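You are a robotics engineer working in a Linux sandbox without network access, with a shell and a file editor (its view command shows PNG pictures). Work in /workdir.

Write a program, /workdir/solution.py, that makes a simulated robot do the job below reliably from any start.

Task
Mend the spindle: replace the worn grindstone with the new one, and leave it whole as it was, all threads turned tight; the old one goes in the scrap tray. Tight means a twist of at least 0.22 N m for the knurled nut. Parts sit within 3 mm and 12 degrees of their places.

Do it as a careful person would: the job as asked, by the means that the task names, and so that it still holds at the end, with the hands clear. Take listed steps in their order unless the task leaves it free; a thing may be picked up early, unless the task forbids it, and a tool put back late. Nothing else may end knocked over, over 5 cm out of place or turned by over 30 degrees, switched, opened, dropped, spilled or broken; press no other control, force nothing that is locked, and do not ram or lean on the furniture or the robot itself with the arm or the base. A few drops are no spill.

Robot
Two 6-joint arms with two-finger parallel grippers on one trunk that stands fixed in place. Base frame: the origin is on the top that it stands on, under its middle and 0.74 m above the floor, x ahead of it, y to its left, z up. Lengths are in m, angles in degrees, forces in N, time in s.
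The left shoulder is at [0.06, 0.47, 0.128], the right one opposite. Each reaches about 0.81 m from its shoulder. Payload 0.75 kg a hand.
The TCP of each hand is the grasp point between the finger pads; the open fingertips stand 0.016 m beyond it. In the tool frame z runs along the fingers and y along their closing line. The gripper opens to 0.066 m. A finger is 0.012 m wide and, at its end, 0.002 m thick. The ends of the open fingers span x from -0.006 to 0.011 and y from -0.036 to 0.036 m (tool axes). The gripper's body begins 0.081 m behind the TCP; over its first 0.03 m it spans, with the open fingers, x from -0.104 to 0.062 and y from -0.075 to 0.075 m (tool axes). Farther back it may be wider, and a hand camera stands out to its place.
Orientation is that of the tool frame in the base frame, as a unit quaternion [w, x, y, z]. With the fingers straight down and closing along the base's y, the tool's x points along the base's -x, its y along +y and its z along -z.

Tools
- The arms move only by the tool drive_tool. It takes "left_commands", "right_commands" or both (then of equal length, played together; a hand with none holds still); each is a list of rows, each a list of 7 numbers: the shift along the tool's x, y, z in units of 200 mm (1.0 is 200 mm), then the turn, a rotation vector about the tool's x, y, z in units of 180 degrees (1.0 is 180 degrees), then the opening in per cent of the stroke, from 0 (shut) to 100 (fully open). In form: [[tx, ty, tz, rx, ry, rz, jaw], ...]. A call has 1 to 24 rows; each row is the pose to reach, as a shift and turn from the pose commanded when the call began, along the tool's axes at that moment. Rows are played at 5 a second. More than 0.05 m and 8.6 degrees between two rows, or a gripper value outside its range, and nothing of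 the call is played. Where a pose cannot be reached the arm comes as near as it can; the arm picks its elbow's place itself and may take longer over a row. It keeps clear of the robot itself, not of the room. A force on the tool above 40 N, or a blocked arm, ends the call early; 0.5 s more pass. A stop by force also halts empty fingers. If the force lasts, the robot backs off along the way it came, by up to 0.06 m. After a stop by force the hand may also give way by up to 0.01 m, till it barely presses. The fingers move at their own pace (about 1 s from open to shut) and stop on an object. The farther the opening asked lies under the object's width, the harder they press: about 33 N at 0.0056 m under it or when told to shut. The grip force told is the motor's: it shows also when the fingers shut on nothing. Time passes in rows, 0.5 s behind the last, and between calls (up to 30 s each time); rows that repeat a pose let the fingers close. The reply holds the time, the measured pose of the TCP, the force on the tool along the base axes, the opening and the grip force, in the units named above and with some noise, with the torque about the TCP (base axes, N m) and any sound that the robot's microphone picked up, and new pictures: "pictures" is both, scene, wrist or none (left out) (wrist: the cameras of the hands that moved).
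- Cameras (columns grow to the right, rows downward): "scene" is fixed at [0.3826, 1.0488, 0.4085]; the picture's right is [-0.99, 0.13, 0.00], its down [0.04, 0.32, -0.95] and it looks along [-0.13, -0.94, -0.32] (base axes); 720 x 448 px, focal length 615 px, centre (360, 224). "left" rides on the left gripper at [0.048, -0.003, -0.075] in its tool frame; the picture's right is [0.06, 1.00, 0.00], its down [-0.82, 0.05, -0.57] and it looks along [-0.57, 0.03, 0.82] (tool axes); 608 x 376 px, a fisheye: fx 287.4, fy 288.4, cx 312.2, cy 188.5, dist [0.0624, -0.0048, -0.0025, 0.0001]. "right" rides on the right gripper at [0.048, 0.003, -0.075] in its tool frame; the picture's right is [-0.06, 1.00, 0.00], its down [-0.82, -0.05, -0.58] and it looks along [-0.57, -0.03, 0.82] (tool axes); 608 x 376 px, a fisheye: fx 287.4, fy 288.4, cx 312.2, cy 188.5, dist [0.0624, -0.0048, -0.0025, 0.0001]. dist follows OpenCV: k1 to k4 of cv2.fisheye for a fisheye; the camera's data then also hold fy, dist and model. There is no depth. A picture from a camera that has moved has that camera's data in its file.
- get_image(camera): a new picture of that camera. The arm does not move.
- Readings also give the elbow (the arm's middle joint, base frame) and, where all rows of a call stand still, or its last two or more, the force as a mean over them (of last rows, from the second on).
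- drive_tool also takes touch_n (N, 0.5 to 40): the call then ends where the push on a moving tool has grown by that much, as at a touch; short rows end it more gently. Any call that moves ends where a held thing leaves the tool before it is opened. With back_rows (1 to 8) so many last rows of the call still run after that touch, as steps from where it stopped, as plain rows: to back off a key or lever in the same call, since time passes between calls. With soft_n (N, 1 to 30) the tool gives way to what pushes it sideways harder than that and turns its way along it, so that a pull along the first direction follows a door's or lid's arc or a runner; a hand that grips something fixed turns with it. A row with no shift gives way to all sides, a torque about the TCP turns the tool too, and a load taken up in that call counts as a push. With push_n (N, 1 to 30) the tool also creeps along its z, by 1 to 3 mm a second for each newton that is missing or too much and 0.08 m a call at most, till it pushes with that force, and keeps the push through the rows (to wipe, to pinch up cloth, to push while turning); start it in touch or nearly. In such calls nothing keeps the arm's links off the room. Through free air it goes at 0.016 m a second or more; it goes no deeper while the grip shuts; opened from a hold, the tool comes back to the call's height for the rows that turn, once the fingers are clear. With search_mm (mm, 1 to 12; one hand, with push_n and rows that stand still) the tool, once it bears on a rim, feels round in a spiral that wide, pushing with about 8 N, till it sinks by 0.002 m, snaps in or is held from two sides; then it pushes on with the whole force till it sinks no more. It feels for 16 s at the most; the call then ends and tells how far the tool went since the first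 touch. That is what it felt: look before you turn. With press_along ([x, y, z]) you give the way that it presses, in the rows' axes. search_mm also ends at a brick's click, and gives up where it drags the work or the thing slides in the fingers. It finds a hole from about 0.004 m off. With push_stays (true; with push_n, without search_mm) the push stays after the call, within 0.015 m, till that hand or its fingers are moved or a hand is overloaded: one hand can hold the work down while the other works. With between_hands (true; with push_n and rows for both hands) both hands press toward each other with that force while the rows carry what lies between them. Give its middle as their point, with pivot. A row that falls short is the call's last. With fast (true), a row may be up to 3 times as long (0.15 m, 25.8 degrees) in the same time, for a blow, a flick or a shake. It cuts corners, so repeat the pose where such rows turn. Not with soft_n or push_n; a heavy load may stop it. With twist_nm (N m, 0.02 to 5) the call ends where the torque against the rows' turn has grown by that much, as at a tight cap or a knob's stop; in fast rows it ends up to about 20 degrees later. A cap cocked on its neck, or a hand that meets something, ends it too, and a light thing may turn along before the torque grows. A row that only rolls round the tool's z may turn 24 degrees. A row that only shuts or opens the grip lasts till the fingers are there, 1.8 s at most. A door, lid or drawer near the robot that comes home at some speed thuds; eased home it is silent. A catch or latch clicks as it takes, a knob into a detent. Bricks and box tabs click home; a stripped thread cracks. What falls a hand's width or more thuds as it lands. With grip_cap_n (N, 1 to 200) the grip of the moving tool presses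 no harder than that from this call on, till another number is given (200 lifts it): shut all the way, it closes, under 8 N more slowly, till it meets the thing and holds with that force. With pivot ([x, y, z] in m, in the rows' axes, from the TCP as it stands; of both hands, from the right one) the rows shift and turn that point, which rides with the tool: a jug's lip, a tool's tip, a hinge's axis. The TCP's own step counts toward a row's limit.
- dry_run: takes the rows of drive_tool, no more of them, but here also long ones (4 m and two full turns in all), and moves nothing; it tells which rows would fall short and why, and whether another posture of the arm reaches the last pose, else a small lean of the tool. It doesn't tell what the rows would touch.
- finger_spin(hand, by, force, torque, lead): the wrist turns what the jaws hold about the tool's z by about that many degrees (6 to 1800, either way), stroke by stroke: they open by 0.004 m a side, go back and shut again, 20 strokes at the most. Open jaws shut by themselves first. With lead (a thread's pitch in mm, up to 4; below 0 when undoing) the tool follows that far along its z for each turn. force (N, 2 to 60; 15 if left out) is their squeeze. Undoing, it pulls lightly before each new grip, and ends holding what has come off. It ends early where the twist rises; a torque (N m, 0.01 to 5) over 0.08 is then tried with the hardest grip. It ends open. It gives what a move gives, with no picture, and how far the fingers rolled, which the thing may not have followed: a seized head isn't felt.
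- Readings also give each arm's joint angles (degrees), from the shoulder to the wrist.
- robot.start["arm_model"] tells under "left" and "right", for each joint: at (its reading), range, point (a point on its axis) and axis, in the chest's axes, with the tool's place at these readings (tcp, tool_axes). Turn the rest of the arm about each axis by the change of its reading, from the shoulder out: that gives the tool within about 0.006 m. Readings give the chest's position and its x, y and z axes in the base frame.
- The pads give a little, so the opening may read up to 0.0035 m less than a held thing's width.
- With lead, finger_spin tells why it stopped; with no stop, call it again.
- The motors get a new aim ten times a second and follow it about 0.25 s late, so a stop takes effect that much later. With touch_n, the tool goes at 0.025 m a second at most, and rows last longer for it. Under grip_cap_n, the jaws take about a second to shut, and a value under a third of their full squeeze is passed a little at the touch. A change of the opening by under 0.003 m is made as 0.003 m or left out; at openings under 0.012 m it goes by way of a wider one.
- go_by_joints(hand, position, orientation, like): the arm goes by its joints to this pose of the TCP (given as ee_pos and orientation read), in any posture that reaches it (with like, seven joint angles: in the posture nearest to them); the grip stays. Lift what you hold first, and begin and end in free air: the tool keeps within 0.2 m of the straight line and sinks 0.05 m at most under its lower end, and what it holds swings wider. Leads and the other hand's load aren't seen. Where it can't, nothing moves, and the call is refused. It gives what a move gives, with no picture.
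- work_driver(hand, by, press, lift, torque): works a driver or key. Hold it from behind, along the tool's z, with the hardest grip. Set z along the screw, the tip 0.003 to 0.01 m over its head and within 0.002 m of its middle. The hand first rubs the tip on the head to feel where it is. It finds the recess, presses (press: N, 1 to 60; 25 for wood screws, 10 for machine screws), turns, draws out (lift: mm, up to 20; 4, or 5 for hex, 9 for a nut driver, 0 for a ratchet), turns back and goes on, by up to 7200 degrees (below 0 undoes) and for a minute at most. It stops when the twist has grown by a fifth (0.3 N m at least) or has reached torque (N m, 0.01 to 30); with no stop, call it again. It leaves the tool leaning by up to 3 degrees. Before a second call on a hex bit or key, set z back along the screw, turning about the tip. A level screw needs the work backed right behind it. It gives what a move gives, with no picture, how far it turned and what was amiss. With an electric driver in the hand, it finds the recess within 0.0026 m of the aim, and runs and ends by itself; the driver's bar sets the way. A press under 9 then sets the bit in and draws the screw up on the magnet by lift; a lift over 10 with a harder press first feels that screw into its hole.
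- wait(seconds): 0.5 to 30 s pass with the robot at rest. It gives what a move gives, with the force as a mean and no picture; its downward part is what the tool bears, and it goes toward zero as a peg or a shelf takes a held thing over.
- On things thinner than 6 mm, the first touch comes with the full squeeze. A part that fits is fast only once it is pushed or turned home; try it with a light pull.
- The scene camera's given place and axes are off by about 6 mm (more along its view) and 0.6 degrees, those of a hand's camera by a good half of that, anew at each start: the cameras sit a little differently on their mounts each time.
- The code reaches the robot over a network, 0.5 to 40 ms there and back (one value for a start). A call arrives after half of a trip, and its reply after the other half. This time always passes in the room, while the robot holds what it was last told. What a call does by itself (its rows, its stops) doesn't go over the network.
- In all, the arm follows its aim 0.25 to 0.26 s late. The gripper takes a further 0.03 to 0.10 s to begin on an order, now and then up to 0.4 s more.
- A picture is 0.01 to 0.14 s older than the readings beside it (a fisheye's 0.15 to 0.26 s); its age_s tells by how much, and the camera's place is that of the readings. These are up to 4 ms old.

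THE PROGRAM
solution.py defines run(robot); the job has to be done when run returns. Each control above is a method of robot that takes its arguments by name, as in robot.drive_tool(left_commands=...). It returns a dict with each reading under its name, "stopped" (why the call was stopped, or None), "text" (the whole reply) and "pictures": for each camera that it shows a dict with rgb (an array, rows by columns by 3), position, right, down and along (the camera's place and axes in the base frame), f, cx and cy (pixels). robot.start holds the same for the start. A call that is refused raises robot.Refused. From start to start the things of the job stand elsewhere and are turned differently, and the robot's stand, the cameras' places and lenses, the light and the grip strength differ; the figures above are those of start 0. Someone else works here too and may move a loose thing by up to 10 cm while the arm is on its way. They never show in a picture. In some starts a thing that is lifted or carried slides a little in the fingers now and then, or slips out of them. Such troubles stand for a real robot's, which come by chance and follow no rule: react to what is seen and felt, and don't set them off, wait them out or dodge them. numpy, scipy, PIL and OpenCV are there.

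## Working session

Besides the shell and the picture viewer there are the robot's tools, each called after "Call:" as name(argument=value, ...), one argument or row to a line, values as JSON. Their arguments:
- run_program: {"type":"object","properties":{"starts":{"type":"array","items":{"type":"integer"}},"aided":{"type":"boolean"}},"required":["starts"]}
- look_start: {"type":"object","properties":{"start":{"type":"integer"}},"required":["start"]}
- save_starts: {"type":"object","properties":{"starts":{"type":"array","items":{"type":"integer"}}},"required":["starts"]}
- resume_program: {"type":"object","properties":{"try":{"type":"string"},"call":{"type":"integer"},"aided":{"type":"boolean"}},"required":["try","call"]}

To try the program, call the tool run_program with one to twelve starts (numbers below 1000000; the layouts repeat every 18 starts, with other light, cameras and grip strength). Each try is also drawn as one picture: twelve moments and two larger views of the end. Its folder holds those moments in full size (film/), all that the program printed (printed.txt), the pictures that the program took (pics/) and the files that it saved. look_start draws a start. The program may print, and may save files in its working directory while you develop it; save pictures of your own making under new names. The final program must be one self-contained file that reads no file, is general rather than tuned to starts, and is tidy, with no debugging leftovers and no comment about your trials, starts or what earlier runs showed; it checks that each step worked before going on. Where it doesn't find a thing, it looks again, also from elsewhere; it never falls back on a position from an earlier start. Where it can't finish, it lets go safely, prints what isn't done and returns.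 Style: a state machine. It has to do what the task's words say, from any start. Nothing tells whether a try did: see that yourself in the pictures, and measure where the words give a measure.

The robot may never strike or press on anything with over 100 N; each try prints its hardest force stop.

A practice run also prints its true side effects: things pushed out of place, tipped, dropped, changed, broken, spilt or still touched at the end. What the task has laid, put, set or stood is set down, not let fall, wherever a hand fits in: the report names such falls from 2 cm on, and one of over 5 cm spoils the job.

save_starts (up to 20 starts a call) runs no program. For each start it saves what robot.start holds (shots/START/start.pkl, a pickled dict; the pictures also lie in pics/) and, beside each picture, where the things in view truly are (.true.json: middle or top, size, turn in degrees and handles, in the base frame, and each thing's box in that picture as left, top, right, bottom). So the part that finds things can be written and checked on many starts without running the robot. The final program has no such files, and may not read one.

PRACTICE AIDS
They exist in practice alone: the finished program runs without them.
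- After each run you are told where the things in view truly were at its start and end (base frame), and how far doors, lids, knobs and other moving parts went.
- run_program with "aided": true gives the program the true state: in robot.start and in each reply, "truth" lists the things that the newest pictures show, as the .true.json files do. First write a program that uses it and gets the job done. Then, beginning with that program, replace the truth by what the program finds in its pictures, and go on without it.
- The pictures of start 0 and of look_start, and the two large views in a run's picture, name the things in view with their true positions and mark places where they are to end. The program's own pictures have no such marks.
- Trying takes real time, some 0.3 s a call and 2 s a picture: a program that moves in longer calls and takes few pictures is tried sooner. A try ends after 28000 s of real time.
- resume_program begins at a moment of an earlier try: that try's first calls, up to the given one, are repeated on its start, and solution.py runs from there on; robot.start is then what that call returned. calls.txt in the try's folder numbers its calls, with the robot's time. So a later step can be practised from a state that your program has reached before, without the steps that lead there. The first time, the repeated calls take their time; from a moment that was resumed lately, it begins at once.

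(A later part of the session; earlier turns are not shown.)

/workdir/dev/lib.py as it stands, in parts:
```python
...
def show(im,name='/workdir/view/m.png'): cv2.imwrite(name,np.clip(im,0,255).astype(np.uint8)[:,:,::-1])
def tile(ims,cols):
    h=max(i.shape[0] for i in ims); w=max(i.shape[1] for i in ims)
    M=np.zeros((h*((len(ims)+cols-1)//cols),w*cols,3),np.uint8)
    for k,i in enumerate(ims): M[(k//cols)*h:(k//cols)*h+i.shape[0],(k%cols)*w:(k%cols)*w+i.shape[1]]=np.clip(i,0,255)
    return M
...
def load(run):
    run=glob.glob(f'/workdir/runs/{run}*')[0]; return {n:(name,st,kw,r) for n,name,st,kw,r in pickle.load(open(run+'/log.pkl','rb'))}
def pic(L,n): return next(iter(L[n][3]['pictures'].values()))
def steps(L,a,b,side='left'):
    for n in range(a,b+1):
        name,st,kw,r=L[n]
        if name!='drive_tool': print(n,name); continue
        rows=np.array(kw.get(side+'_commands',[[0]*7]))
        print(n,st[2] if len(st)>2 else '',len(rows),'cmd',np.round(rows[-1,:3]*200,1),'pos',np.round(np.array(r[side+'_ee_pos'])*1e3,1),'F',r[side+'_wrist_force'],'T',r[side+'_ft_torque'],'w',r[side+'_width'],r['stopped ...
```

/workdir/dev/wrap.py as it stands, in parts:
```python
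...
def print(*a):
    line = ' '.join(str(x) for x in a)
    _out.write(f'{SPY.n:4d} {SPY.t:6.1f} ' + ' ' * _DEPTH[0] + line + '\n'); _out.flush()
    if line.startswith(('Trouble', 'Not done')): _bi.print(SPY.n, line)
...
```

View /workdir/runs/026_start18/film.png

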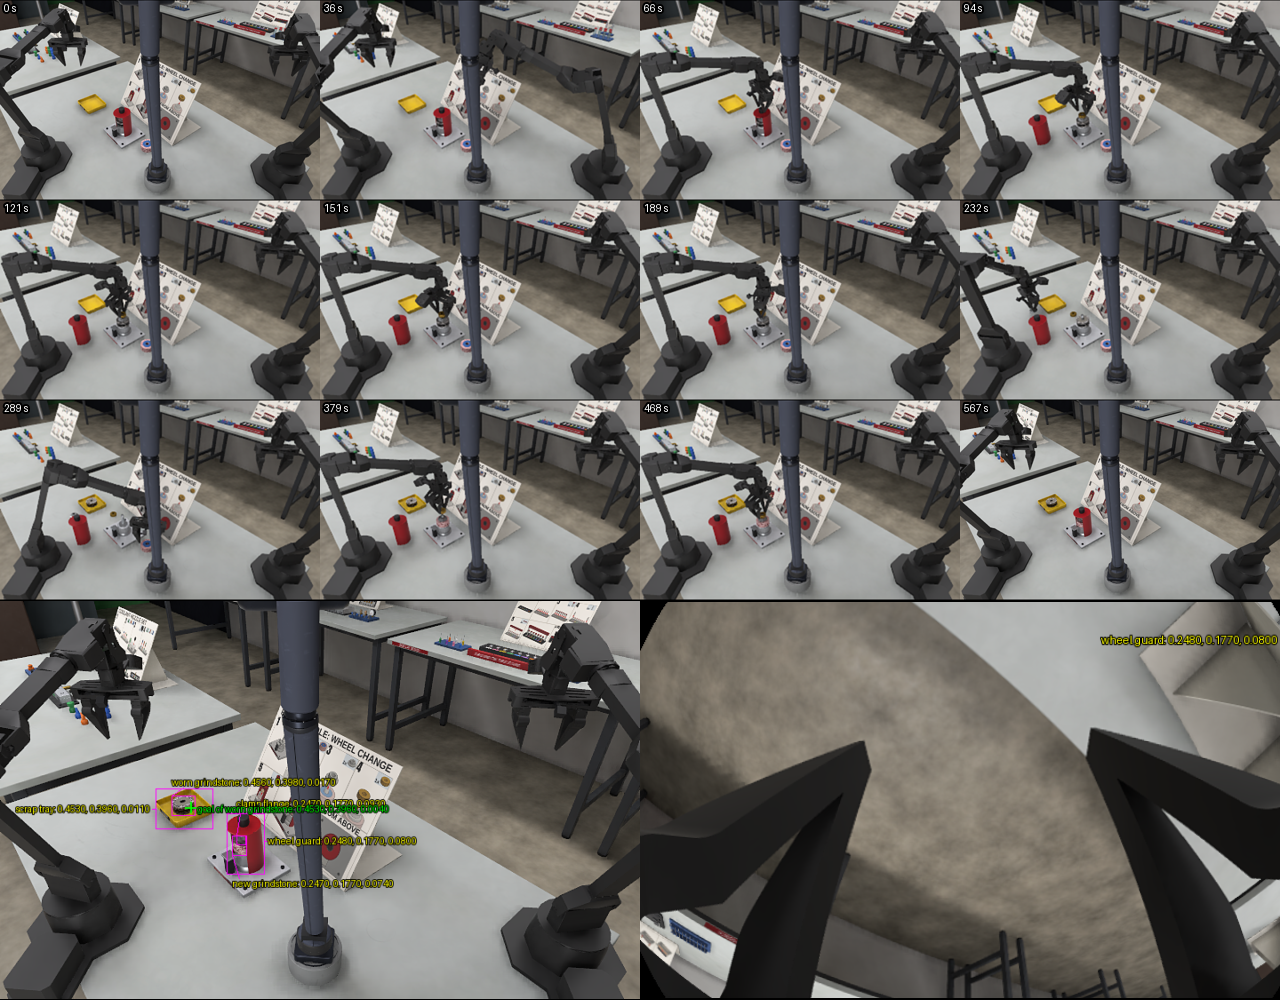

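```bash
cd /workdir/dev; python3 - <<'E'
from lib import *
L=load('026'); steps(L,400,424)
print(L[412][3]['text']); print(L[412][2])
E
cat ../runs/026_start18/printed.txt; ls ../runs/026_start18 | head -30; tail -5 ../runs/026_start18/calls.txt | cut -c1-300
```

```text
400 steer 1 cmd [ 1.  -6.   0.5] pos [250.5 184.2 122. ] F [-3.0, 4.2, -1.0] T [-0.06, 0.07, 0.04] w 0.0481 
401 steer 1 cmd [ 0.  -0.4  1. ] pos [250.8 184.2 122.2] F [-2.3, 3.8, 0.6] T [0.1, 0.04, 0.01] w 0.0481 
402 steer 1 cmd [ 0.1 -0.2  1.2] pos [251.4 184.6 121.2] F [-2.6, 3.5, 0.3] T [0.15, 0.07, 0.01] w 0.0481 
403 grip_nut 2 cmd [-0.  0.  0.] pos [251.  183.5 120.8] F [-5.0, 5.9, 0.0] T [-0.09, -0.03, -0.03] w 0.033 
404 move 20 cmd [ 4.  -0.7  0.8] pos [249.9 176.9 119.7] F [-1.4, -0.9, 4.2] T [0.13, -0.15, 0.03] w 0.0328 
405 move 16 cmd [ 6.7 -3.7  4.3] pos [247.4 181.8 119.2] F [0.0, -3.0, 7.0] T [0.36, -0.04, 0.1] w 0.0323 
406 grip_nut 2 cmd [ 0. -0.  0.] pos [249.4 183.7 118.3] F [1.4, -2.1, 1.1] T [0.13, 0.12, -0.02] w 0.0483 
407 move 9 cmd [ 6.3  4.8 -3.8] pos [250.  179.8 118.9] F [-2.3, 2.3, -1.1] T [0.1, 0.02, -0.02] w 0.0483 
408 move 8 cmd [ 5.3  3.5 -0.5] pos [251.6 183.1 116.2] F [3.2, -4.6, -0.4] T [0.04, -0.04, -0.03] w 0.0483 
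409 get_image
410 steer 1 cmd [-0.7  2.5 -2.7] pos [250.6 184.2 119.4] F [2.7, -3.9, -2.5] T [-0.19, -0.06, 0.0] w 0.0483 
411 grip_nut 2 cmd [-0.  0.  0.] pos [251.1 184.3 119.5] F [3.8, -5.4, -0.1] T [0.05, 0.01, -0.04] w 0.033 
412 move 20 cmd [ 4.6 -1.4  0.7] pos [253.3 185.4 119.3] F [0.8, -1.2, 1.8] T [0.16, 0.25, -0.26] w 0.0321 stopped in row 3 (left hand): the torque grew by the amount asked; the commanded pose is now the measured one
413 grip_nut 2 cmd [0. 0. 0.] pos [253.2 185.5 119.3] F [-0.7, 2.0, -0.2] T [-0.18, -0.04, 0.02] w 0.0481 
414 move 2 cmd [0.2 1.3 0. ] pos [252.9 185.8 119.3] F [2.6, -3.7, 1.3] T [0.14, 0.06, 0.0] w 0.0481 
415 get_image
416 steer 1 cmd [ 3.6  0.9 -0.1] pos [251.3 184.  119.4] F [1.3, -1.4, 0.3] T [0.15, 0.1, 0.01] w 0.0481 
417 grip_nut 2 cmd [0. 0. 0.] pos [250.9 183.9 119.4] F [2.0, -2.2, 3.4] T [0.23, 0.12, -0.02] w 0.033 
418 move 1 cmd [-0.  -0.1 -0. ] pos [250.9 183.9 119.4] F [2.3, -3.4, 2.6] T [0.27, 0.17, 0.16] w 0.033 
419 move 1 cmd [-0.  -0.1 -0. ] pos [250.9 183.9 119.4] F [1.5, -1.4, 0.6] T [0.24, 0.2, 0.26] w 0.033 
420 move 1 cmd [-0.  -0.1 -0. ] pos [251.  183.9 119.4] F [1.9, -2.2, 0.9] T [0.25, 0.19, 0.31] w 0.033 
421 move 1 cmd [-0.  -0.1 -0. ] pos [251.  183.8 119.4] F [2.5, -0.7, 1.0] T [0.22, 0.23, 0.36] w 0.033 
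422 move 1 cmd [0. 0. 0.] pos [251.  183.8 119.3] F [1.1, 0.1, -0.2] T [0.11, 0.11, 0.09] w 0.033 
423 nut_tight 2 cmd [0. 0. 0.] pos [250.6 183.4 119.3] F [-0.3, -0.7, -0.3] T [0.04, 0.03, 0.02] w 0.0481 
424 move 4 cmd [ -0.2   0.4 -39. ] pos [250.3 184.2 151.5] F [-0.5, -0.2, -3.7] T [-0.16, -0.1, 0.06] w 0.0481 
t: 488.3
left_ee_pos: [0.2533, 0.1854, 0.1193]
left_orientation: [0.003, -0.415, 0.91, 0.015]
left_wrist_force: [0.8, -1.2, 1.8]
left_ft_torque: [0.16, 0.25, -0.26]
left_width: 0.0321
left_gripper_force: 32.9
left_joint angles: [56.1, 1.9, 0.0, 108.9, -0.5, 70.8, 105.3]
left_elbow: [0.0991, 0.412, 0.4259]
right_ee_pos: [0.2965, -0.4136, 0.3323]
right_orientation: [0.005, 0.023, 1.0, 0.018]
right_wrist_force: [0.6, -0.7, 0.0]
right_ft_torque: [0.0, 0.01, 0.0]
right_width: 0.0659
right_gripper_force: 0.2
right_joint angles: [11.8, -19.3, 0.0, 89.6, 2.1, 108.7, 15.0]
right_elbow: [0.018, -0.479, 0.4312]
left joints allow a turn about the tool's z of: [280.0, -60.0]
chest position: [-0.0001, 0.0001, 0.128]
chest axes: [[1.0, 0.0, 0.0], [0.0, 1.0, 0.0], [0.0, 0.0, 1.0]]
stopped in row 3 (left hand): the torque grew by the amount asked; the commanded pose is now the measured one
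{'twist_nm': 0.2, 'left_commands': [[-1.050798265289643e-05, -0.001642954925539647, 0.00016788741725379253, 0.00029622952177395825, 8.075251916198496e-05, 0.04323330708790788, 0.0], [0.00020080281946277534, -0.0033047830859918303, 0.0003354321831151863, 0.0005982689939454141, 0.00016266880411882034, 0.08646657174389784, 0.0], [0.0006346290920733466, -0.00492480080533958, 0.0004998398395095194, 0.0009005363445197581, 0.00024462893886315724, 0.12969982802094485, 0.0], [0.00128301220587268, -0.006472669351894889, 0.0006614990883108129, 0.0012029272659172746, 0.0003265809238171272, 0.172933090154016, 0.0], [0.0021340379700307555, -0.00791997263248953, 0.0008209094554170737, 0.0015054400422869483, 0.0004085015549524019, 0.21616635148984337, 0.0], [0.0031720607422733305, -0.009240150348398674, 0.0009786119088089906, 0.0018080691229120935, 0.0004903680292099114, 0.25939961210987067, 0.0], [0.004377991824107419, -0.010408986443969509, 0.0011351788315147604, 0.0021108050592522675, 0.0005721585213685919, 0.30263286541330603, 0.0], [0.00572965179334084, -0.011405055123610425, 0.0012912035327190818, 0.0024136347267480077, 0.0006538528141527912, 0.3458661154600535, 0.0], [0.007202179065877445, -0.012210114397475935, 0.001447289282590497, 0.0027165414247931306, 0.0007354328952394062, 0.38909936795877037, 0.0], [0.008768487452609774, -0.012809441044689673, 0.0016040381660001324, 0.0030195050477085077, 0.0008168835524845604, 0.4323326203011994, 0.0], [0.010399765460139543, -0.013192101252231941, 0.001762040060820716, 0.0033225025512447553, 0.000898193002269853, 0.47556587937991407, 0.0], [0.012066005821049774, -0.013351150807770079, 0.0019218616959872786, 0.0036255082179206216, 0.0009793534299301584, 0.5187991386825614, 0.0], [0.013736558460992754, -0.013283762527141058, 0.0020840362905390902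, 0.003928494346991272, 0.0010603615528251432, 0.5620323984101836, 0.0], [0.01538069426182731, -0.012991277562936915, 0.0022490537120196247, 0.004231431853047874, 0.0011412190743469322, 0.6052656587639307, 0.0], [0.01696817020905822, -0.012479180339618756, 0.0024173514287390008, 0.004534290965522671, 0.001221933044576942, 0.6484989132314838, 0.0], [0.018469786817373324, -0.011756997041069417, 0.0025893065531409215, 0.004837042270877704, 0.0013025161596537018, 0.6917321754112079, 0.0], [0.01985792387726809, -0.010838120565579562, 0.00276522873679165, 0.005139657319663452, 0.0013829868090995407, 0.7349654387596601, 0.0], [0.021107049518214183, -0.009739564082341806, 0.0029453545337717463, 0.005442109731600704, 0.0014633690641576798, 0.7781986967079058, 0.0], [0.022194190484106924, -0.008481647764460865, 0.0031298430915860376, 0.005744376263984279, 0.001543692487378005, 0.8214319560705554, 0.0], [0.023099354395015592, -0.0070876256126270465, 0.003318773131950545, 0.006046437600331012, 0.0016239917093037312, 0.8646652169169301, 0.0]]}
calls 497 t 566.7 real 872 from 10:15:43 cpu 52
calls.txt
film
film.png
log.pkl
out.txt
pics
printed.txt
snap_0_survey.pkl
snap_157_flange_off.pkl
snap_17_gauge.pkl
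snap_185_worn_out.pkl
snap_219_new_in.pkl
snap_25_guard_off.pkl
snap_270_flange_on.pkl
snap_305_nut_on.pkl
snap_343_nut_down.pkl
snap_412_nut_tight.pkl
snap_424_guard_on.pkl
snap_491_check.pkl
snap_496_leave.pkl
snap_53_nut_off.pkl
solution.py
start.pkl
493 561.6 s drive_tool
494 561.6 s get_image
495 563.8 s drive_tool
496 563.8 s get_image
497 566.7 s drive_tool
```

```bash
cd /workdir; grep -v -e fit_part runs/027_start22/out.txt | cut -c1-230 | awk '$1<=440'
```

```text
   0    0.0 survey 
   2    2.6  travel . left (380.0,370.0,320.0) y-15/l-0 = None miss (0.8,-1.7,0.3)
   4    4.6  travel . left (270.0,250.0,320.0) y-20/l-0 = None miss (-0.9,0.6,-2.3)
   6    6.4  travel . left (150.0,200.0,320.0) y-15/l18 = None miss (-0.5,2.0,0.3)
   8    8.8  travel . left (200.0,300.0,320.0) y-70/l12 = None miss (2.0,-1.5,0.3)
  10   12.1  travel . left (300.0,420.0,325.0) y-0/l-0 = None miss (0.0,0.2,0.2)
  11   13.8  travel . right (380.0,-370.0,320.0) y15/l-0 = None miss (-3.5,-0.1,-2.1)
  13   15.8  travel . right (270.0,-250.0,320.0) y20/l-0 = None miss (3.2,2.9,-1.7)
  15   17.6  travel . right (150.0,-200.0,320.0) y15/l18 = None miss (-0.1,-2.3,2.3)
  17   20.1  travel . right (200.0,-300.0,320.0) y70/l12 = None miss (0.0,1.9,0.5)
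  18   20.1 Trouble while trying to find the spindle, the tray and the new stone: the guard was not seen
  18   20.1 recover 
  18   20.1 survey 
  19   32.7  travel . right (300.0,-420.0,325.0) y-0/l-0 = None miss (0.6,-1.2,-0.4)
  20   34.4  travel . left (400.0,380.3,320.0) y-9/l-0 = None miss (-0.8,-1.3,0.2)
  22   36.4  travel . left (290.0,260.3,320.0) y-14/l-0 = None miss (1.7,-1.5,0.3)
  24   38.2  travel . left (170.0,210.3,320.0) y-9/l18 = None miss (-1.8,0.7,0.3)
  26   40.6  travel . left (220.0,310.3,320.0) y-64/l12 = None miss (-0.7,1.9,-0.9)
  28   43.9  travel . left (300.0,420.0,325.0) y-0/l-0 = None miss (1.4,0.8,-1.3)
  29   45.6  travel . right (400.0,-380.3,320.0) y9/l-0 = None miss (0.7,1.2,0.4)
  31   47.6  travel . right (290.0,-260.3,320.0) y14/l-0 = None miss (-0.7,2.7,-3.7)
  33   49.4  travel . right (170.0,-210.3,320.0) y9/l18 = None miss (1.9,-3.6,2.7)
  35   51.8  travel . right (220.0,-310.3,320.0) y64/l12 = None miss (-1.0,2.0,-0.9)
  36   51.8 gauge 
  36   51.8  look_at right (137.1,126.0,62.0) 25 -110
  37   68.7   travel . right (164.4,-28.5,302.9) y100/l-20 = None miss (1.2,-1.6,-4.1)
  38   68.7  = . 
  38   68.7  learn . right . (137.1,126.0,12.0) = True 
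  38   68.7  learn . left . (145.2,101.7,12.0) = False 
  38   68.7  learn . left . (145.2,101.7,12.0) = False 
  38   68.7  learn . left . (145.2,101.7,12.0) = True 
  38   68.7  learn . left . (145.2,101.7,12.0) = False 
  38   68.7  learn . right . (145.2,101.7,12.0) = False 
  38   68.7  learn . right . (145.2,101.7,12.0) = False 
  38   68.7  learn . right . (145.2,101.7,12.0) = True 
  38   68.7  learn . right . (145.2,101.7,12.0) = False 
  38   68.7  look_at left (145.2,101.7,62.0) 30 110
  39   74.0   travel . right (300.0,-420.0,325.0) y-0/l-0 = None miss (-1.5,2.3,4.5)
  40   77.7   travel . left (145.2,197.6,288.8) y-90/l-10 = None miss (-2.8,1.8,3.7)
  41   77.7  = . 
  41   77.7  learn . left . (145.2,101.7,12.0) = True 
  41   77.7  look_at left (154.4,99.6,62.0) 12 110
  42   79.6   travel . left (154.4,164.6,342.0) y-90/l-0 = None miss (2.3,-2.9,-3.2)
  43   79.6  = . 
  43   79.6  learn . left . (154.4,99.6,12.0) = True 
  43   79.6  choose_stroke  = None left gauged ['right', 'left'] stroke (np.int64(-60), np.int64(90)) lean 10  spindle (153.9,99.1,0.0)@89 err(3.9,-0.9,0.0) tilt 0 yaw 90.0 tray (160.0,-207.8,0.0)@90 leaflet (-173.2,175.2,0.0)@85 
  43   79.6 guard_off 
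  43   79.6  take guard table
  43   79.6   choose_grip guard table = (left, -10, 10) 
  43   79.6   take_hold left guard -10 10
  44   93.4    travel . left (158.0,98.4,209.2) y-10/l10 = None miss (-1.4,0.2,-0.8)
  45   93.4    track . guard = True (156.5,99.6,13.3) err(6.5,-0.4,1.3) tilt 0 yaw 90.0
  51   98.6    settle left (160.6,98.8,170.5) y-10/l10 = None miss (0.4,0.1,0.4) 0.1deg
  52   98.6    track . guard = True (156.3,100.5,12.7) err(6.3,0.5,0.7) tilt 0 yaw 90.0
  57  102.6    lower left (160.4,99.7,150.9) y-10/l10 5 = False miss (-0.0,0.1,0.2) F [-0.2, -0.5, 2.2]
  59  103.9    check_hold left guard = . hold (-19.1,0.3,134.1) w 0.0248 err(6.0,0.0,2.7) tilt 0 yaw 90.0
  59  103.9   = True w 0.0248 hold (-19.1,0.3,134.1)
  60  106.9   ** stopped: None heard: pop
  60  106.9  = left 
  60  106.9  park left spindle
  60  106.9   choose_spot left spindle = (340.0,60.0,0.0)@149 
  62  111.1   travel . left (343.0,63.3,163.4) y50/l10 = None miss (2.3,-1.5,-7.6)
  63  111.1   check_hold left guard = . hold (-19.3,-0.1,133.9) w 0.0248 err(3.8,-0.1,4.6) tilt 1 yaw 151.0
  63  111.1   set_down left (340.0,60.0,0.0)@149
  69  115.8    lower left (342.6,63.3,117.2) y50/l10 5 = True miss (-0.0,1.2,21.9) F [4.7, -3.9, -0.6]
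  71  118.3   let_go left table = None 
  71  118.3 nut_off 
  71  118.3  unscrew 
  71  118.3   take_hold left nut -60 10
  72  122.1    travel . left (156.2,95.3,176.2) y-60/l10 = None miss (-1.5,1.3,0.8)
  73  122.1    track . nut = True (155.3,99.3,102.9) err(5.3,-0.7,2.9) tilt 0 yaw 90.0
  79  127.6    settle left (157.5,95.4,139.1) y-60/l10 = None miss (0.2,0.4,-0.9) 0.2deg
  80  127.6    track . nut = True (155.7,99.1,102.8) err(5.7,-0.9,2.8) tilt 0 yaw 90.0
  85  131.5    lower left (157.9,95.2,123.0) y-60/l10 5 = False miss (0.1,-0.7,-0.3) F [0.6, -2.4, 2.5]
  87  132.8    check_hold left nut = . hold (1.2,0.1,19.4) w 0.0332 err(5.8,-1.0,3.3) tilt 0 yaw 90.0
  87  132.8   = True w 0.0332 hold (1.2,0.1,19.4)
  90  135.2    track . nut = True (155.7,99.0,103.5) err(5.7,-1.0,3.5) tilt 0 yaw 90.0
  95  143.6   turn_nut -60 90 = False foot (155.7,99.0,104.3) T -0.03 F [1.3, -1.5, 1.1] w 0.0332 err(5.7,-1.0,3.3) tilt 0 yaw -120.0
  98  149.3    track . nut = True (155.7,99.4,104.3) err(5.7,-0.6,3.3) tilt 0 yaw -120.0
 102  156.7   turn_nut -60 90 = False foot (155.7,99.4,105.1) T -0.00 F [1.6, -4.6, 3.3] w 0.0332 err(5.7,-0.6,4.1) tilt 0 yaw 28.0
 105  162.4    track . nut = True (155.9,99.1,104.8) err(5.9,-0.9,3.8) tilt 0 yaw 28.0
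 108  169.0   turn_nut -60 90 = False foot (155.9,99.1,105.6) T 0.00 F [0.3, -0.2, 3.1] w 0.0332 err(5.9,-0.9,3.6) tilt 0 yaw 176.0
 111  174.7    track . nut = True (155.7,98.9,105.7) err(5.7,-1.1,3.7) tilt 0 yaw 177.0
 114  181.0   turn_nut -60 90 = False foot (155.7,98.9,106.4) T -0.01 F [-0.8, 1.7, 3.7] w 0.0329 err(5.7,-1.1,3.4) tilt 0 yaw -35.0
 117  186.7    track . nut = True (155.4,98.9,106.5) err(5.4,-1.1,3.5) tilt 0 yaw -35.0
 122  194.8   turn_nut -60 90 = False foot (155.4,98.9,107.3) T 0.01 F [0.5, 0.0, 0.4] w 0.0329 err(5.4,-1.1,3.3) tilt 0 yaw 112.0
 125  200.5    track . nut = True (155.6,98.9,107.1) err(5.6,-1.1,3.1) tilt 0 yaw 112.0
 128  207.3   turn_nut -60 90 = False foot (155.6,98.9,107.8) T -0.02 F [0.0, 1.4, 3.5] w 0.0322 err(5.6,-1.1,3.8) tilt 0 yaw -103.0
 131  213.0    track . nut = True (155.6,99.2,107.7) err(5.6,-0.8,3.7) tilt 0 yaw -103.0
 136  221.1   turn_nut -60 90 = False foot (155.6,99.2,108.5) T 0.01 F [0.4, -2.6, 2.8] w 0.0322 err(5.6,-0.8,3.5) tilt 0 yaw 46.0
 139  226.7    track . nut = True (155.6,99.0,108.7) err(5.6,-1.0,3.7) tilt 0 yaw 46.0
 141  232.6   turn_nut -60 90 = False foot (155.6,99.0,109.5) T 0.01 F [1.0, -0.5, 5.4] w 0.0322 err(5.6,-1.0,3.5) tilt 0 yaw -165.0
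 144  238.2    track . nut = True (155.8,99.5,109.5) err(5.8,-0.5,3.5) tilt 0 yaw -165.0
 149  246.3   turn_nut -60 90 = False foot (155.8,99.5,110.2) T -0.03 F [1.6, -3.9, 0.3] w 0.0322 err(5.8,-0.5,4.2) tilt 0 yaw -15.0
 152  252.0    track . nut = True (155.9,99.2,110.0) err(5.9,-0.8,3.0) tilt 0 yaw -15.0
 156  259.4   turn_nut -60 90 = False foot (155.9,99.2,110.7) T -0.01 F [0.8, -3.7, 2.8] w 0.0322 err(5.9,-0.8,3.7) tilt 0 yaw 135.0
 159  261.6   comes_up left 12 = False F [0.8, 2.8, -11.4, -22.2, 3.7]
 162  267.3    track . nut = True (155.6,99.1,110.9) err(5.6,-0.9,3.9) tilt 0 yaw 136.0
 166  274.6   turn_nut -60 90 = False foot (155.6,99.1,111.6) T -0.02 F [0.5, -0.2, 4.4] w 0.0322 err(5.6,-0.9,3.6) tilt 0 yaw -75.0
 168  276.2   comes_up left 12 = False F [-2.2, -0.1, 4.4, -14.7, 2.4]
 171  281.9    track . nut = True (155.8,99.2,111.6) err(5.8,-0.8,3.6) tilt 0 yaw -74.0
 176  290.1   turn_nut -60 90 = False foot (155.8,99.2,112.3) T -0.02 F [0.5, -2.1, 0.2] w 0.0322 err(5.8,-0.8,3.3) tilt 0 yaw 76.0
 178  291.6   comes_up left 12 = False F [-1.3, -1.7, 0.2, -17.9, -0.1]
 181  297.2    track . nut = True (155.5,99.2,112.1) err(5.5,-0.8,3.1) tilt 0 yaw 76.0
 184  303.7   turn_nut -60 90 = False foot (155.5,99.2,112.8) T -0.02 F [0.4, -1.4, 2.5] w 0.0322 err(5.5,-0.8,3.8) tilt 0 yaw -135.0
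 186  305.2   comes_up left 12 = False F [2.8, 2.9, 2.5, -15.3, 3.9]
 189  310.9    track . nut = True (156.0,98.8,112.8) err(6.0,-1.2,3.8) tilt 0 yaw -134.0
 192  317.5   turn_nut -60 90 = False foot (156.0,98.8,113.5) T 0.01 F [0.1, 0.3, 3.7] w 0.0322 err(6.0,-1.2,3.5) tilt 0 yaw 15.0
 194  319.0   comes_up left 12 = False F [1.8, 8.3, 3.7, -17.3, 2.2]
 197  324.6    track . nut = True (155.7,99.5,113.8) err(5.7,-0.5,3.8) tilt 0 yaw 15.0
 202  332.6   turn_nut -60 90 = False foot (155.7,99.5,114.6) T -0.02 F [1.5, -2.4, 0.2] w 0.0322 err(5.7,-0.5,4.6) tilt 1 yaw 165.0
 204  334.0   comes_up left 12 = True F [-3.1, -4.2, 0.2, -3.4, -4.1]
 205  335.2  take nut table
 205  335.2  = left 
 205  335.2  park left spindle
 205  335.2   choose_spot left spindle = (280.0,240.0,0.0)@-10 
 206  339.8   travel . left (284.0,239.0,49.1) y-10/l10 = None miss (2.8,0.9,5.6)
 207  339.8   check_hold left nut = . hold (0.4,0.3,21.2) w 0.0322 err(6.1,-1.4,3.8) tilt 1 yaw 66.0
 207  339.8   set_down left (280.0,240.0,0.0)@-10
 217  347.5    lower left (284.0,239.1,2.8) y-10/l10 5 = True miss (0.8,0.5,21.0) F [-0.7, 0.9, 13.7]
 219  350.0   let_go left table = None 
 219  350.0 flange_off 
 219  350.0  take flange table
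 219  350.0   choose_grip flange table = (left, 60, 10) 
 219  350.0   take_hold left flange 60 10
 221  354.2    travel . left (156.3,103.2,162.2) y60/l10 = None miss (0.4,-1.1,-4.1)
 222  354.2    track . flange = True (155.5,100.5,89.3) err(5.5,0.5,3.3) tilt 0 yaw 90.0
 225  357.2    settle left (157.8,104.6,125.5) y60/l10 = None miss (0.1,0.1,1.8) 0.1deg
 226  357.2    track . flange = True (155.1,100.4,88.3) err(5.1,0.4,2.3) tilt 0 yaw 90.0
 230  360.3    lower left (157.4,104.4,111.5) y60/l10 5 = False miss (-0.6,-0.9,-0.1) F [-0.1, 0.2, 2.7]
 232  361.9    check_hold left flange = . hold (0.3,0.0,21.9) w 0.026 err(5.0,0.1,3.4) tilt 0 yaw 90.0
 232  361.9   = True w 0.026 hold (0.3,0.0,21.9)
 233  363.6  = left 
 233  363.6  park left spindle
 233  363.6   choose_spot left spindle = (400.0,240.0,0.0)@-40 
 235  369.4   travel . left (401.9,237.6,49.6) y-40/l7 = None miss (3.8,-1.9,6.9)
 236  369.4   check_hold left flange = . hold (0.0,0.0,22.3) w 0.026 err(6.2,-2.4,5.4) tilt 4 yaw -10.0
 236  369.4   set_down left (400.0,240.0,0.0)@-40
 246  377.2    lower left (401.7,237.7,4.1) y-40/l7 5 = True miss (0.7,-0.4,21.5) F [0.0, -0.2, 10.2]
 248  379.8   let_go left table = None 
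 248  379.8 worn_out 
 248  379.8  bring worn stone tray
 248  379.8   take worn stone tray
 248  379.8    choose_grip worn stone tray = (left, -20, 10) 
 248  379.8    take_hold left worn stone -20 10
 250  384.3     travel . left (157.4,97.8,148.2) y-20/l10 = None miss (1.1,0.6,-1.3)
 251  384.3     track . worn stone = True (155.5,99.9,64.2) err(5.5,-0.1,3.2) tilt 0 yaw 90.0
 260  392.5     settle left (159.0,98.6,111.4) y-20/l10 = None miss (-0.1,-0.3,4.2) 0.5deg
 261  392.5     track . worn stone = True (155.5,99.6,64.3) err(5.5,-0.4,3.3) tilt 0 yaw 90.0
 268  397.8     lower left (159.0,98.4,87.5) y-20/l10 5 = False miss (-0.8,0.8,0.2) F [-0.2, -1.2, 1.9]
 270  399.5     check_hold left worn stone = . hold (-1.8,-0.1,22.6) w 0.0573 err(5.6,-0.2,3.7) tilt 0 yaw 90.0
 270  399.5    = True w 0.0573 hold (-1.8,-0.1,22.6)
 271  401.7   = left 
 271  401.7   lay_in_tray left
 271  401.7   = False 
 271  401.7   park left tray
 271  401.7    choose_spot left tray = (200.0,-40.0,0.0)@-30 
 273  408.0    travel . left (202.0,-41.0,50.6) y-30/l10 = None miss (5.9,0.3,5.8)
 274  408.0    check_hold left worn stone = . hold (-1.9,0.1,22.5) w 0.0573 err(5.2,-1.8,5.9) tilt 0 yaw 80.0
 274  408.0    set_down left (200.0,-40.0,0.0)@-30
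 283  415.0     lower left (201.8,-41.1,4.5) y-30/l10 5 = True miss (1.0,-0.2,23.8) F [-2.2, 5.3, 4.3]
 285  417.7    let_go left table = None 
 285  417.7   take worn stone tray
 285  417.7    choose_grip worn stone tray = (right, 100, 0) 
 285  417.7    take_hold right worn stone 100 0
 287  423.3     travel . left (300.0,420.0,325.0) y-0/l-0 = None miss (-2.5,0.4,5.4)
 288  427.3     travel . right (200.6,-37.9,92.8) y100/l-0 = None miss (3.6,-0.1,-1.5)
 289  427.3     spot . worn stone (201.0,-40.3,5.8) 0.12 = True (197.2,-39.9,3.4) err(1.2,-1.9,3.4) tilt 0 yaw 80.0
 298  435.6     settle right (196.8,-37.5,50.4) y100/l-0 = None miss (-0.1,0.5,1.7) 0.5deg
 299  435.6     spot . worn stone (197.2,-39.9,3.4) 0.03 = True (196.8,-40.1,3.2) err(0.8,-2.1,3.2) tilt 0 yaw 80.0
 307  441.7     lower right (196.4,-37.6,26.2) y100/l-0 5 = False miss (-0.5,0.5,0.2) F [0.4, 1.8, 2.2]
 309  443.4     check_hold right worn stone = . hold (2.5,0.2,22.9) w 0.0573 err(1.0,-1.6,2.9) tilt 0 yaw 80.0
 309  443.4    = True w 0.0573 hold (2.5,0.2,22.9)
 310  445.0   = right 
 310  445.0   lay_in_tray right
 310  445.0    look_at right (160.0,-207.8,0.0)
 312  448.4     travel . right (302.8,-153.8,218.4) y100/l10 = None miss (0.4,0.8,3.3)
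 313  448.4     check_hold right worn stone = . hold (2.9,0.2,22.6) w 0.0573 err(0.3,-6.4,7.9) tilt 9 yaw 80.0
 313  448.4    = . 
 314  451.2    travel . right (158.1,-199.2,54.6) y70/l-0 = None miss (-0.1,-1.7,5.6)
 315  451.2    check_hold right worn stone = . hold (3.0,0.2,22.8) w 0.0573 err(0.1,-1.3,1.4) tilt 1 yaw 50.0
 315  451.2    shows_tray . (157.0,-201.8,0.0)@90 = True 
 315  451.2    set_down right (157.0,-201.8,4.0)@70
 324  458.4     lower right (158.2,-199.1,8.8) y70/l-0 5 = True miss (-0.7,0.5,19.0) F [0.2, 0.9, 7.9]
 324  458.4   = True 
 324  458.4  = right 
 326  461.1  let_go right tray = None 
 326  461.1  check_tray 
 326  461.1   look_at None (156.2,-201.3,5.0)
 327  462.9    travel . right (164.4,-178.7,187.8) y70/l20 = None miss (-0.6,0.8,0.6)
 328  462.9   = . 
 328  462.9   spot . worn stone (156.2,-201.3,5.0) 0.12 = True (156.3,-202.5,2.9) err(0.3,-2.5,-1.1) tilt 0 yaw 51.0
 328  462.9 new_in 
 328  462.9  bring new stone spindle
 328  462.9   take new stone spindle
 328  462.9    choose_grip new stone spindle = (left, -40, 10) 
 328  462.9    take_hold left new stone -40 10
 329  466.3     travel . right (300.0,-420.0,325.0) y-0/l-0 = None miss (-2.3,2.8,1.6)
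 330  469.2     travel . left (166.7,295.4,87.2) y-40/l10 = None miss (-2.7,-0.9,-0.9)
 331  469.2     spot . new stone (163.8,297.8,0.0) 0.12 = True (175.4,272.8,-0.4) err(6.4,-2.2,-0.4) tilt 0 yaw -93.0
 331  469.2    = False w 0.066 hold (-1.9,0.1,22.5)
 331  469.2    choose_grip new stone spindle = (left, -30, 10) 
 331  469.2    take_hold left new stone -30 10
 332  471.0     travel . left (178.6,270.9,86.8) y-30/l10 = None miss (1.1,-0.0,0.9)
 333  471.0     spot . new stone (175.4,272.8,-0.4) 0.12 = True (175.2,273.7,0.2) err(6.2,-1.3,0.2) tilt 0 yaw -93.0
 339  476.7     settle left (178.4,271.9,47.4) y-30/l10 = None miss (-0.6,0.0,2.8) 0.4deg
 340  476.7     spot . new stone (175.2,273.7,0.2) 0.03 = True (176.5,273.9,-0.0) err(7.5,-1.1,-0.0) tilt 0 yaw -93.0
 347  482.1     lower left (179.7,272.1,23.2) y-30/l10 5 = False miss (-0.9,-0.4,-0.6) F [-0.1, 0.5, 2.6]
 349  483.8     check_hold left new stone = . hold (0.3,0.2,21.8) w 0.0573 err(7.3,-2.0,1.0) tilt 0 yaw -93.0
 349  483.8    = True w 0.0573 hold (0.3,0.2,21.8)
 350  485.4   = left 
 350  485.4   fit_on left
 350  485.4    find_shaft left (157.7,97.5,82.4) y-20/l10
 351  487.5     travel . left (203.0,149.2,177.5) y-20/l10 = None miss (-1.3,2.3,1.6)
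 352  487.5     check_hold left new stone = . hold (0.4,0.2,21.6) w 0.0573 err(6.0,0.2,2.9) tilt 0 yaw -83.0
 352  487.5    = (154.8,99.8,115.3) off (0.8,0.7,3.8)
 353  489.5    travel . left (158.6,98.3,159.5) y-20/l10 = None miss (0.1,1.6,-0.3)
 354  489.5    check_hold left new stone = . hold (0.6,-0.0,21.5) w 0.0573 err(5.6,-0.4,3.2) tilt 1 yaw -83.0
 354  489.5    slide_on left (158.8,98.4,85.9) y-20/l10
 363  497.3     settle left (158.8,98.4,141.4) y-20/l10 = None miss (0.2,-0.1,2.7) 0.5deg
 380  510.0     lower left (158.8,98.4,73.9) y-20/l10 5 = True miss (1.2,-0.0,11.3) F [5.1, -4.4, 6.8]
 380  510.0    = True 
 380  510.0   = True 
 380  510.0  = left 
 382  512.7  let_go left spindle = None 
 383  512.7  track . new stone = True (156.0,99.1,67.0) err(6.0,-0.9,6.0) tilt 0 yaw -83.0
 383  512.7 flange_on 
 383  512.7  bring flange spindle
 383  512.7   take flange spindle
 383  512.7    choose_grip flange spindle = (left, -30, 10) 
 383  512.7    take_hold left flange -30 10
 385  517.3     travel . left (405.0,237.1,79.7) y-30/l10 = None miss (4.3,-0.6,9.3)
 386  517.3     spot . flange (400.9,239.4,3.5) 0.12 = False (400.9,239.4,3.5) err(8.9,-3.6,3.5) tilt 0 yaw -11.0
 386  517.3    = False w 0.066 hold (0.6,-0.0,21.5)
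 386  517.3    seek flange
 386  517.3     look_at None (400.9,239.4,0.0)
 387  519.2      travel . left (421.7,227.4,182.8) y-30/l20 = None miss (0.1,-0.3,-1.6)
 388  519.2     = . 
 388  519.2     spot . flange (400.9,239.4,0.0) 0.2 = True (398.3,239.7,0.7) err(6.3,-3.3,0.7) tilt 0 yaw -11.0
 388  519.2    choose_grip flange spindle = (left, -40, 10) 
 388  519.2    take_hold left flange -40 10
 389  521.4     travel . left (401.9,236.7,76.9) y-40/l10 = None miss (-1.0,1.8,-7.1)
 390  521.4     spot . flange (398.3,239.7,0.7) 0.12 = False (398.3,239.7,0.7) err(6.3,-3.3,0.7) tilt 0 yaw -11.0
 390  521.4    = False w 0.066 hold (0.6,-0.0,21.5)
 390  521.4    seek flange
 390  521.4     look_at None (398.3,239.7,0.0)
 391  523.6      travel . left (416.7,224.3,182.8) y-40/l20 = None miss (-2.0,0.9,7.5)
 392  523.6     = . 
 392  523.6     spot . flange (398.3,239.7,0.0) 0.2 = True (398.4,239.4,1.7) err(6.4,-3.6,1.7) tilt 0 yaw -11.0
 392  523.6    choose_grip flange spindle = (left, -40, 10) 
 392  523.6    take_hold left flange -40 10
 393  525.8     travel . left (402.0,236.3,77.9) y-40/l10 = None miss (-0.5,-2.1,-6.9)
 394  525.8     spot . flange (398.4,239.4,1.7) 0.12 = False (398.4,239.4,1.7) err(6.4,-3.6,1.7) tilt 0 yaw -11.0
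 394  525.8    = False w 0.066 hold (0.6,-0.0,21.5)
 394  525.8    seek flange
 394  525.8     look_at None (398.4,239.4,0.0)
 395  527.9      travel . left (416.8,223.9,182.8) y-40/l20 = None miss (1.2,1.2,5.4)
 396  527.9     = . 
 396  527.9     spot . flange (398.4,239.4,0.0) 0.2 = True (398.2,239.4,1.6) err(6.2,-3.6,1.6) tilt 0 yaw -11.0
 396  527.9    choose_grip flange spindle = (left, -40, 10) 
 396  527.9    take_hold left flange -40 10
 397  530.1     travel . left (401.8,236.4,77.8) y-40/l10 = None miss (-1.5,0.8,-4.5)
 398  530.1     spot . flange (398.2,239.4,1.6) 0.12 = False (398.2,239.4,1.6) err(6.2,-3.6,1.6) tilt 0 yaw -11.0
 398  530.1    = False w 0.066 hold (0.6,-0.0,21.5)
 398  530.1    seek flange
 398  530.1     look_at None (398.2,239.4,0.0)
 399  532.2      travel . left (416.6,224.0,182.8) y-40/l20 = None miss (-0.6,-1.7,5.2)
 400  532.2     = . 
 400  532.2     spot . flange (398.2,239.4,0.0) 0.2 = True (398.2,239.6,1.6) err(6.2,-3.4,1.6) tilt 0 yaw -11.0
 400  532.2    choose_grip flange spindle = (left, -40, 10) 
 400  532.2    take_hold left flange -40 10
 401  534.5     travel . left (401.8,236.5,77.8) y-40/l10 = None miss (-3.0,1.9,-3.7)
 402  534.5     spot . flange (398.2,239.6,1.6) 0.12 = False (398.2,239.6,1.6) err(6.2,-3.4,1.6) tilt 0 yaw -11.0
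 402  534.5    = False w 0.066 hold (0.6,-0.0,21.5)
 402  534.5    seek flange
 402  534.5     look_at None (398.2,239.6,0.0)
 403  536.6      travel . left (416.6,224.2,182.8) y-40/l20 = None miss (2.2,0.1,3.4)
 404  536.6     = . 
 404  536.6     spot . flange (398.2,239.6,0.0) 0.2 = True (398.2,239.7,1.4) err(6.2,-3.3,1.4) tilt 0 yaw -11.0
 404  536.6    choose_grip flange spindle = (left, -40, 10) 
 404  536.6    take_hold left flange -40 10
 405  538.9     travel . left (401.8,236.6,77.6) y-40/l10 = None miss (-2.8,1.7,-4.5)
 406  538.9     spot . flange (398.2,239.7,1.4) 0.12 = False (398.2,239.7,1.4) err(6.2,-3.3,1.4) tilt 0 yaw -11.0
 406  538.9    = False w 0.066 hold (0.6,-0.0,21.5)
 406  538.9 Trouble while trying to fit the flange: the flange keeps getting away
 406  538.9 recover 
 406  538.9 flange_on 
 406  538.9  seek flange
 406  538.9   look_at None (398.2,239.7,0.0)
 407  541.1    travel . left (416.6,224.2,182.8) y-40/l20 = None miss (0.1,1.0,6.2)
 408  541.1   = . 
 408  541.1   spot . flange (398.2,239.7,0.0) 0.2 = True (398.5,239.4,1.5) err(6.5,-3.6,1.5) tilt 0 yaw -11.0
 408  541.1  bring flange spindle
 408  541.1   take flange spindle
 408  541.1    choose_grip flange spindle = (left, -40, 10) 
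 408  541.1    take_hold left flange -40 10
 409  543.3     travel . left (402.1,236.4,77.7) y-40/l10 = None miss (-1.5,-0.0,-4.5)
 410  543.3     spot . flange (398.5,239.4,1.5) 0.12 = False (398.5,239.4,1.5) err(6.5,-3.6,1.5) tilt 0 yaw -11.0
 410  543.3    = False w 0.066 hold (0.6,-0.0,21.5)
 410  543.3    seek flange
 410  543.3     look_at None (398.5,239.4,0.0)
 411  545.5      travel . left (416.8,224.0,182.8) y-40/l20 = None miss (0.6,0.8,3.4)
 412  545.5     = . 
 412  545.5     spot . flange (398.5,239.4,0.0) 0.2 = True (398.3,239.7,1.2) err(6.3,-3.3,1.2) tilt 0 yaw -11.0
 412  545.5    choose_grip flange spindle = (left, -40, 10) 
 412  545.5    take_hold left flange -40 10
 413  547.7     travel . left (401.9,236.7,77.4) y-40/l10 = None miss (-1.2,2.6,-4.7)
 414  547.7     spot . flange (398.3,239.7,1.2) 0.12 = False (398.3,239.7,1.2) err(6.3,-3.3,1.2) tilt 0 yaw -11.0
 414  547.7    = False w 0.066 hold (0.6,-0.0,21.5)
 414  547.7    seek flange
 414  547.7     look_at None (398.3,239.7,0.0)
 415  549.8      travel . left (416.6,224.3,182.8) y-40/l20 = None miss (-0.8,-1.4,6.5)
 416  549.8     = . 
 416  549.8     spot . flange (398.3,239.7,0.0) 0.2 = True (398.3,239.6,1.6) err(6.3,-3.4,1.6) tilt 0 yaw -11.0
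 416  549.8    choose_grip flange spindle = (left, -40, 10) 
 416  549.8    take_hold left flange -40 10
 417  552.0     travel . left (401.9,236.5,77.8) y-40/l10 = None miss (-2.2,-1.0,-5.8)
 418  552.0     spot . flange (398.3,239.6,1.6) 0.12 = False (398.3,239.6,1.6) err(6.3,-3.4,1.6) tilt 0 yaw -11.0
 418  552.0    = False w 0.066 hold (0.6,-0.0,21.5)
 418  552.0    seek flange
 418  552.0     look_at None (398.3,239.6,0.0)
 419  554.2      travel . left (416.7,224.1,182.8) y-40/l20 = None miss (0.1,1.3,3.5)
 420  554.2     = . 
 420  554.2     spot . flange (398.3,239.6,0.0) 0.2 = True (398.5,239.8,1.3) err(6.5,-3.2,1.3) tilt 0 yaw -11.0
 420  554.2    choose_grip flange spindle = (left, -40, 10) 
 420  554.2    take_hold left flange -40 10
 421  556.5     travel . left (402.1,236.7,77.5) y-40/l10 = None miss (2.4,0.7,-4.8)
 422  556.5     spot . flange (398.5,239.8,1.3) 0.12 = False (398.5,239.8,1.3) err(6.5,-3.2,1.3) tilt 0 yaw -11.0
 422  556.5    = False w 0.066 hold (0.6,-0.0,21.5)
 422  556.5    seek flange
 422  556.5     look_at None (398.5,239.8,0.0)
 423  558.7      travel . left (416.9,224.3,182.8) y-40/l20 = None miss (1.0,0.9,7.0)
 424  558.7     = . 
 424  558.7     spot . flange (398.5,239.8,0.0) 0.2 = True (398.2,239.5,1.4) err(6.2,-3.5,1.4) tilt 0 yaw -11.0
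 424  558.7    choose_grip flange spindle = (left, -40, 10) 
 424  558.7    take_hold left flange -40 10
 425  560.9     travel . left (401.8,236.5,77.6) y-40/l10 = None miss (-4.6,1.2,-5.7)
 426  560.9     spot . flange (398.2,239.5,1.4) 0.12 = False (398.2,239.5,1.4) err(6.2,-3.5,1.4) tilt 0 yaw -11.0
 426  560.9    = False w 0.066 hold (0.6,-0.0,21.5)
 426  560.9    seek flange
 426  560.9     look_at None (398.2,239.5,0.0)
 427  563.0      travel . left (416.5,224.1,182.8) y-40/l20 = None miss (1.3,1.8,5.6)
 428  563.0     = . 
 428  563.0     spot . flange (398.2,239.5,0.0) 0.2 = True (398.1,239.5,1.1) err(6.1,-3.5,1.1) tilt 0 yaw -11.0
 428  563.0    choose_grip flange spindle = (left, -40, 10) 
 428  563.0    take_hold left flange -40 10
 429  565.2     travel . left (401.7,236.5,77.3) y-40/l10 = None miss (-1.8,-1.2,-7.0)
 430  565.2     spot . flange (398.1,239.5,1.1) 0.12 = False (398.1,239.5,1.1) err(6.1,-3.5,1.1) tilt 0 yaw -11.0
 430  565.2    = False w 0.066 hold (0.6,-0.0,21.5)
 430  565.2 Trouble while trying to fit the flange: the flange keeps getting away
 430  565.2 recover 
 430  565.2 flange_on 
 430  565.2  seek flange
 430  565.2   look_at None (398.1,239.5,0.0)
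 431  567.4    travel . left (416.5,224.1,182.8) y-40/l20 = None miss (0.4,1.5,6.8)
 432  567.4   = . 
 432  567.4   spot . flange (398.1,239.5,0.0) 0.2 = True (398.2,239.7,1.8) err(6.2,-3.3,1.8) tilt 0 yaw -11.0
 432  567.4  bring flange spindle
 432  567.4   take flange spindle
 432  567.4    choose_grip flange spindle = (left, -40, 10) 
 432  567.4    take_hold left flange -40 10
 433  569.7     travel . left (401.8,236.7,78.0) y-40/l10 = None miss (-3.0,1.0,-6.1)
 434  569.7     spot . flange (398.2,239.7,1.8) 0.12 = False (398.2,239.7,1.8) err(6.2,-3.3,1.8) tilt 0 yaw -11.0
 434  569.7    = False w 0.066 hold (0.6,-0.0,21.5)
 434  569.7    seek flange
 434  569.7     look_at None (398.2,239.7,0.0)
 435  571.9      travel . left (416.5,224.3,182.8) y-40/l20 = None miss (-0.4,0.2,7.1)
 436  571.9     = . 
 436  571.9     spot . flange (398.2,239.7,0.0) 0.2 = True (398.1,239.7,1.2) err(6.1,-3.3,1.2) tilt 0 yaw -11.0
 436  571.9    choose_grip flange spindle = (left, -40, 10) 
 436  571.9    take_hold left flange -40 10
 437  574.1     travel . left (401.7,236.7,77.4) y-40/l10 = None miss (-0.1,1.0,-4.5)
 438  574.1     spot . flange (398.1,239.7,1.2) 0.12 = False (398.1,239.7,1.2) err(6.1,-3.3,1.2) tilt 0 yaw -11.0
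 438  574.1    = False w 0.066 hold (0.6,-0.0,21.5)
 438  574.1    seek flange
 438  574.1     look_at None (398.1,239.7,0.0)
 439  576.3      travel . left (416.4,224.3,182.8) y-40/l20 = None miss (-0.6,1.3,3.3)
 440  576.3     = . 
 440  576.3     spot . flange (398.1,239.7,0.0) 0.2 = True (398.6,239.6,1.6) err(6.6,-3.4,1.6) tilt 0 yaw -11.0
 440  576.3    choose_grip flange spindle = (left, -40, 10) 
 440  576.3    take_hold left flange -40 10
```

```bash
cd /workdir/dev; python3 - <<'E'
from lib import *
L=load('027')
ns=[3,5,7,9,21,23,25,27,38,41,386,388]
ims=[pic(L,n)['rgb'].copy() for n in ns]
for n,i in zip(ns,ims): cv2.putText(i,str(n),(5,20),0,.6,(255,255,0),2)
show(tile(ims,3))
E
grep -e fit_part ../runs/027_start22/out.txt | awk '$1>=380 && $1<=392' | cut -c1-200
```

```text
 383  512.7   fit_part . new stone (156.0,99.9,64.1)@-20 . = ((156.0,99.1,67.0)@-20, 0.6991) 
 388  519.2      fit_part . flange (398.2,240.3,0.0)@0 . = ((398.3,239.7,0.7)@0, 0.5997) 
 392  523.6      fit_part . flange (398.3,239.7,0.0)@0 . = ((398.4,239.4,1.7)@0, 0.5655) 
```

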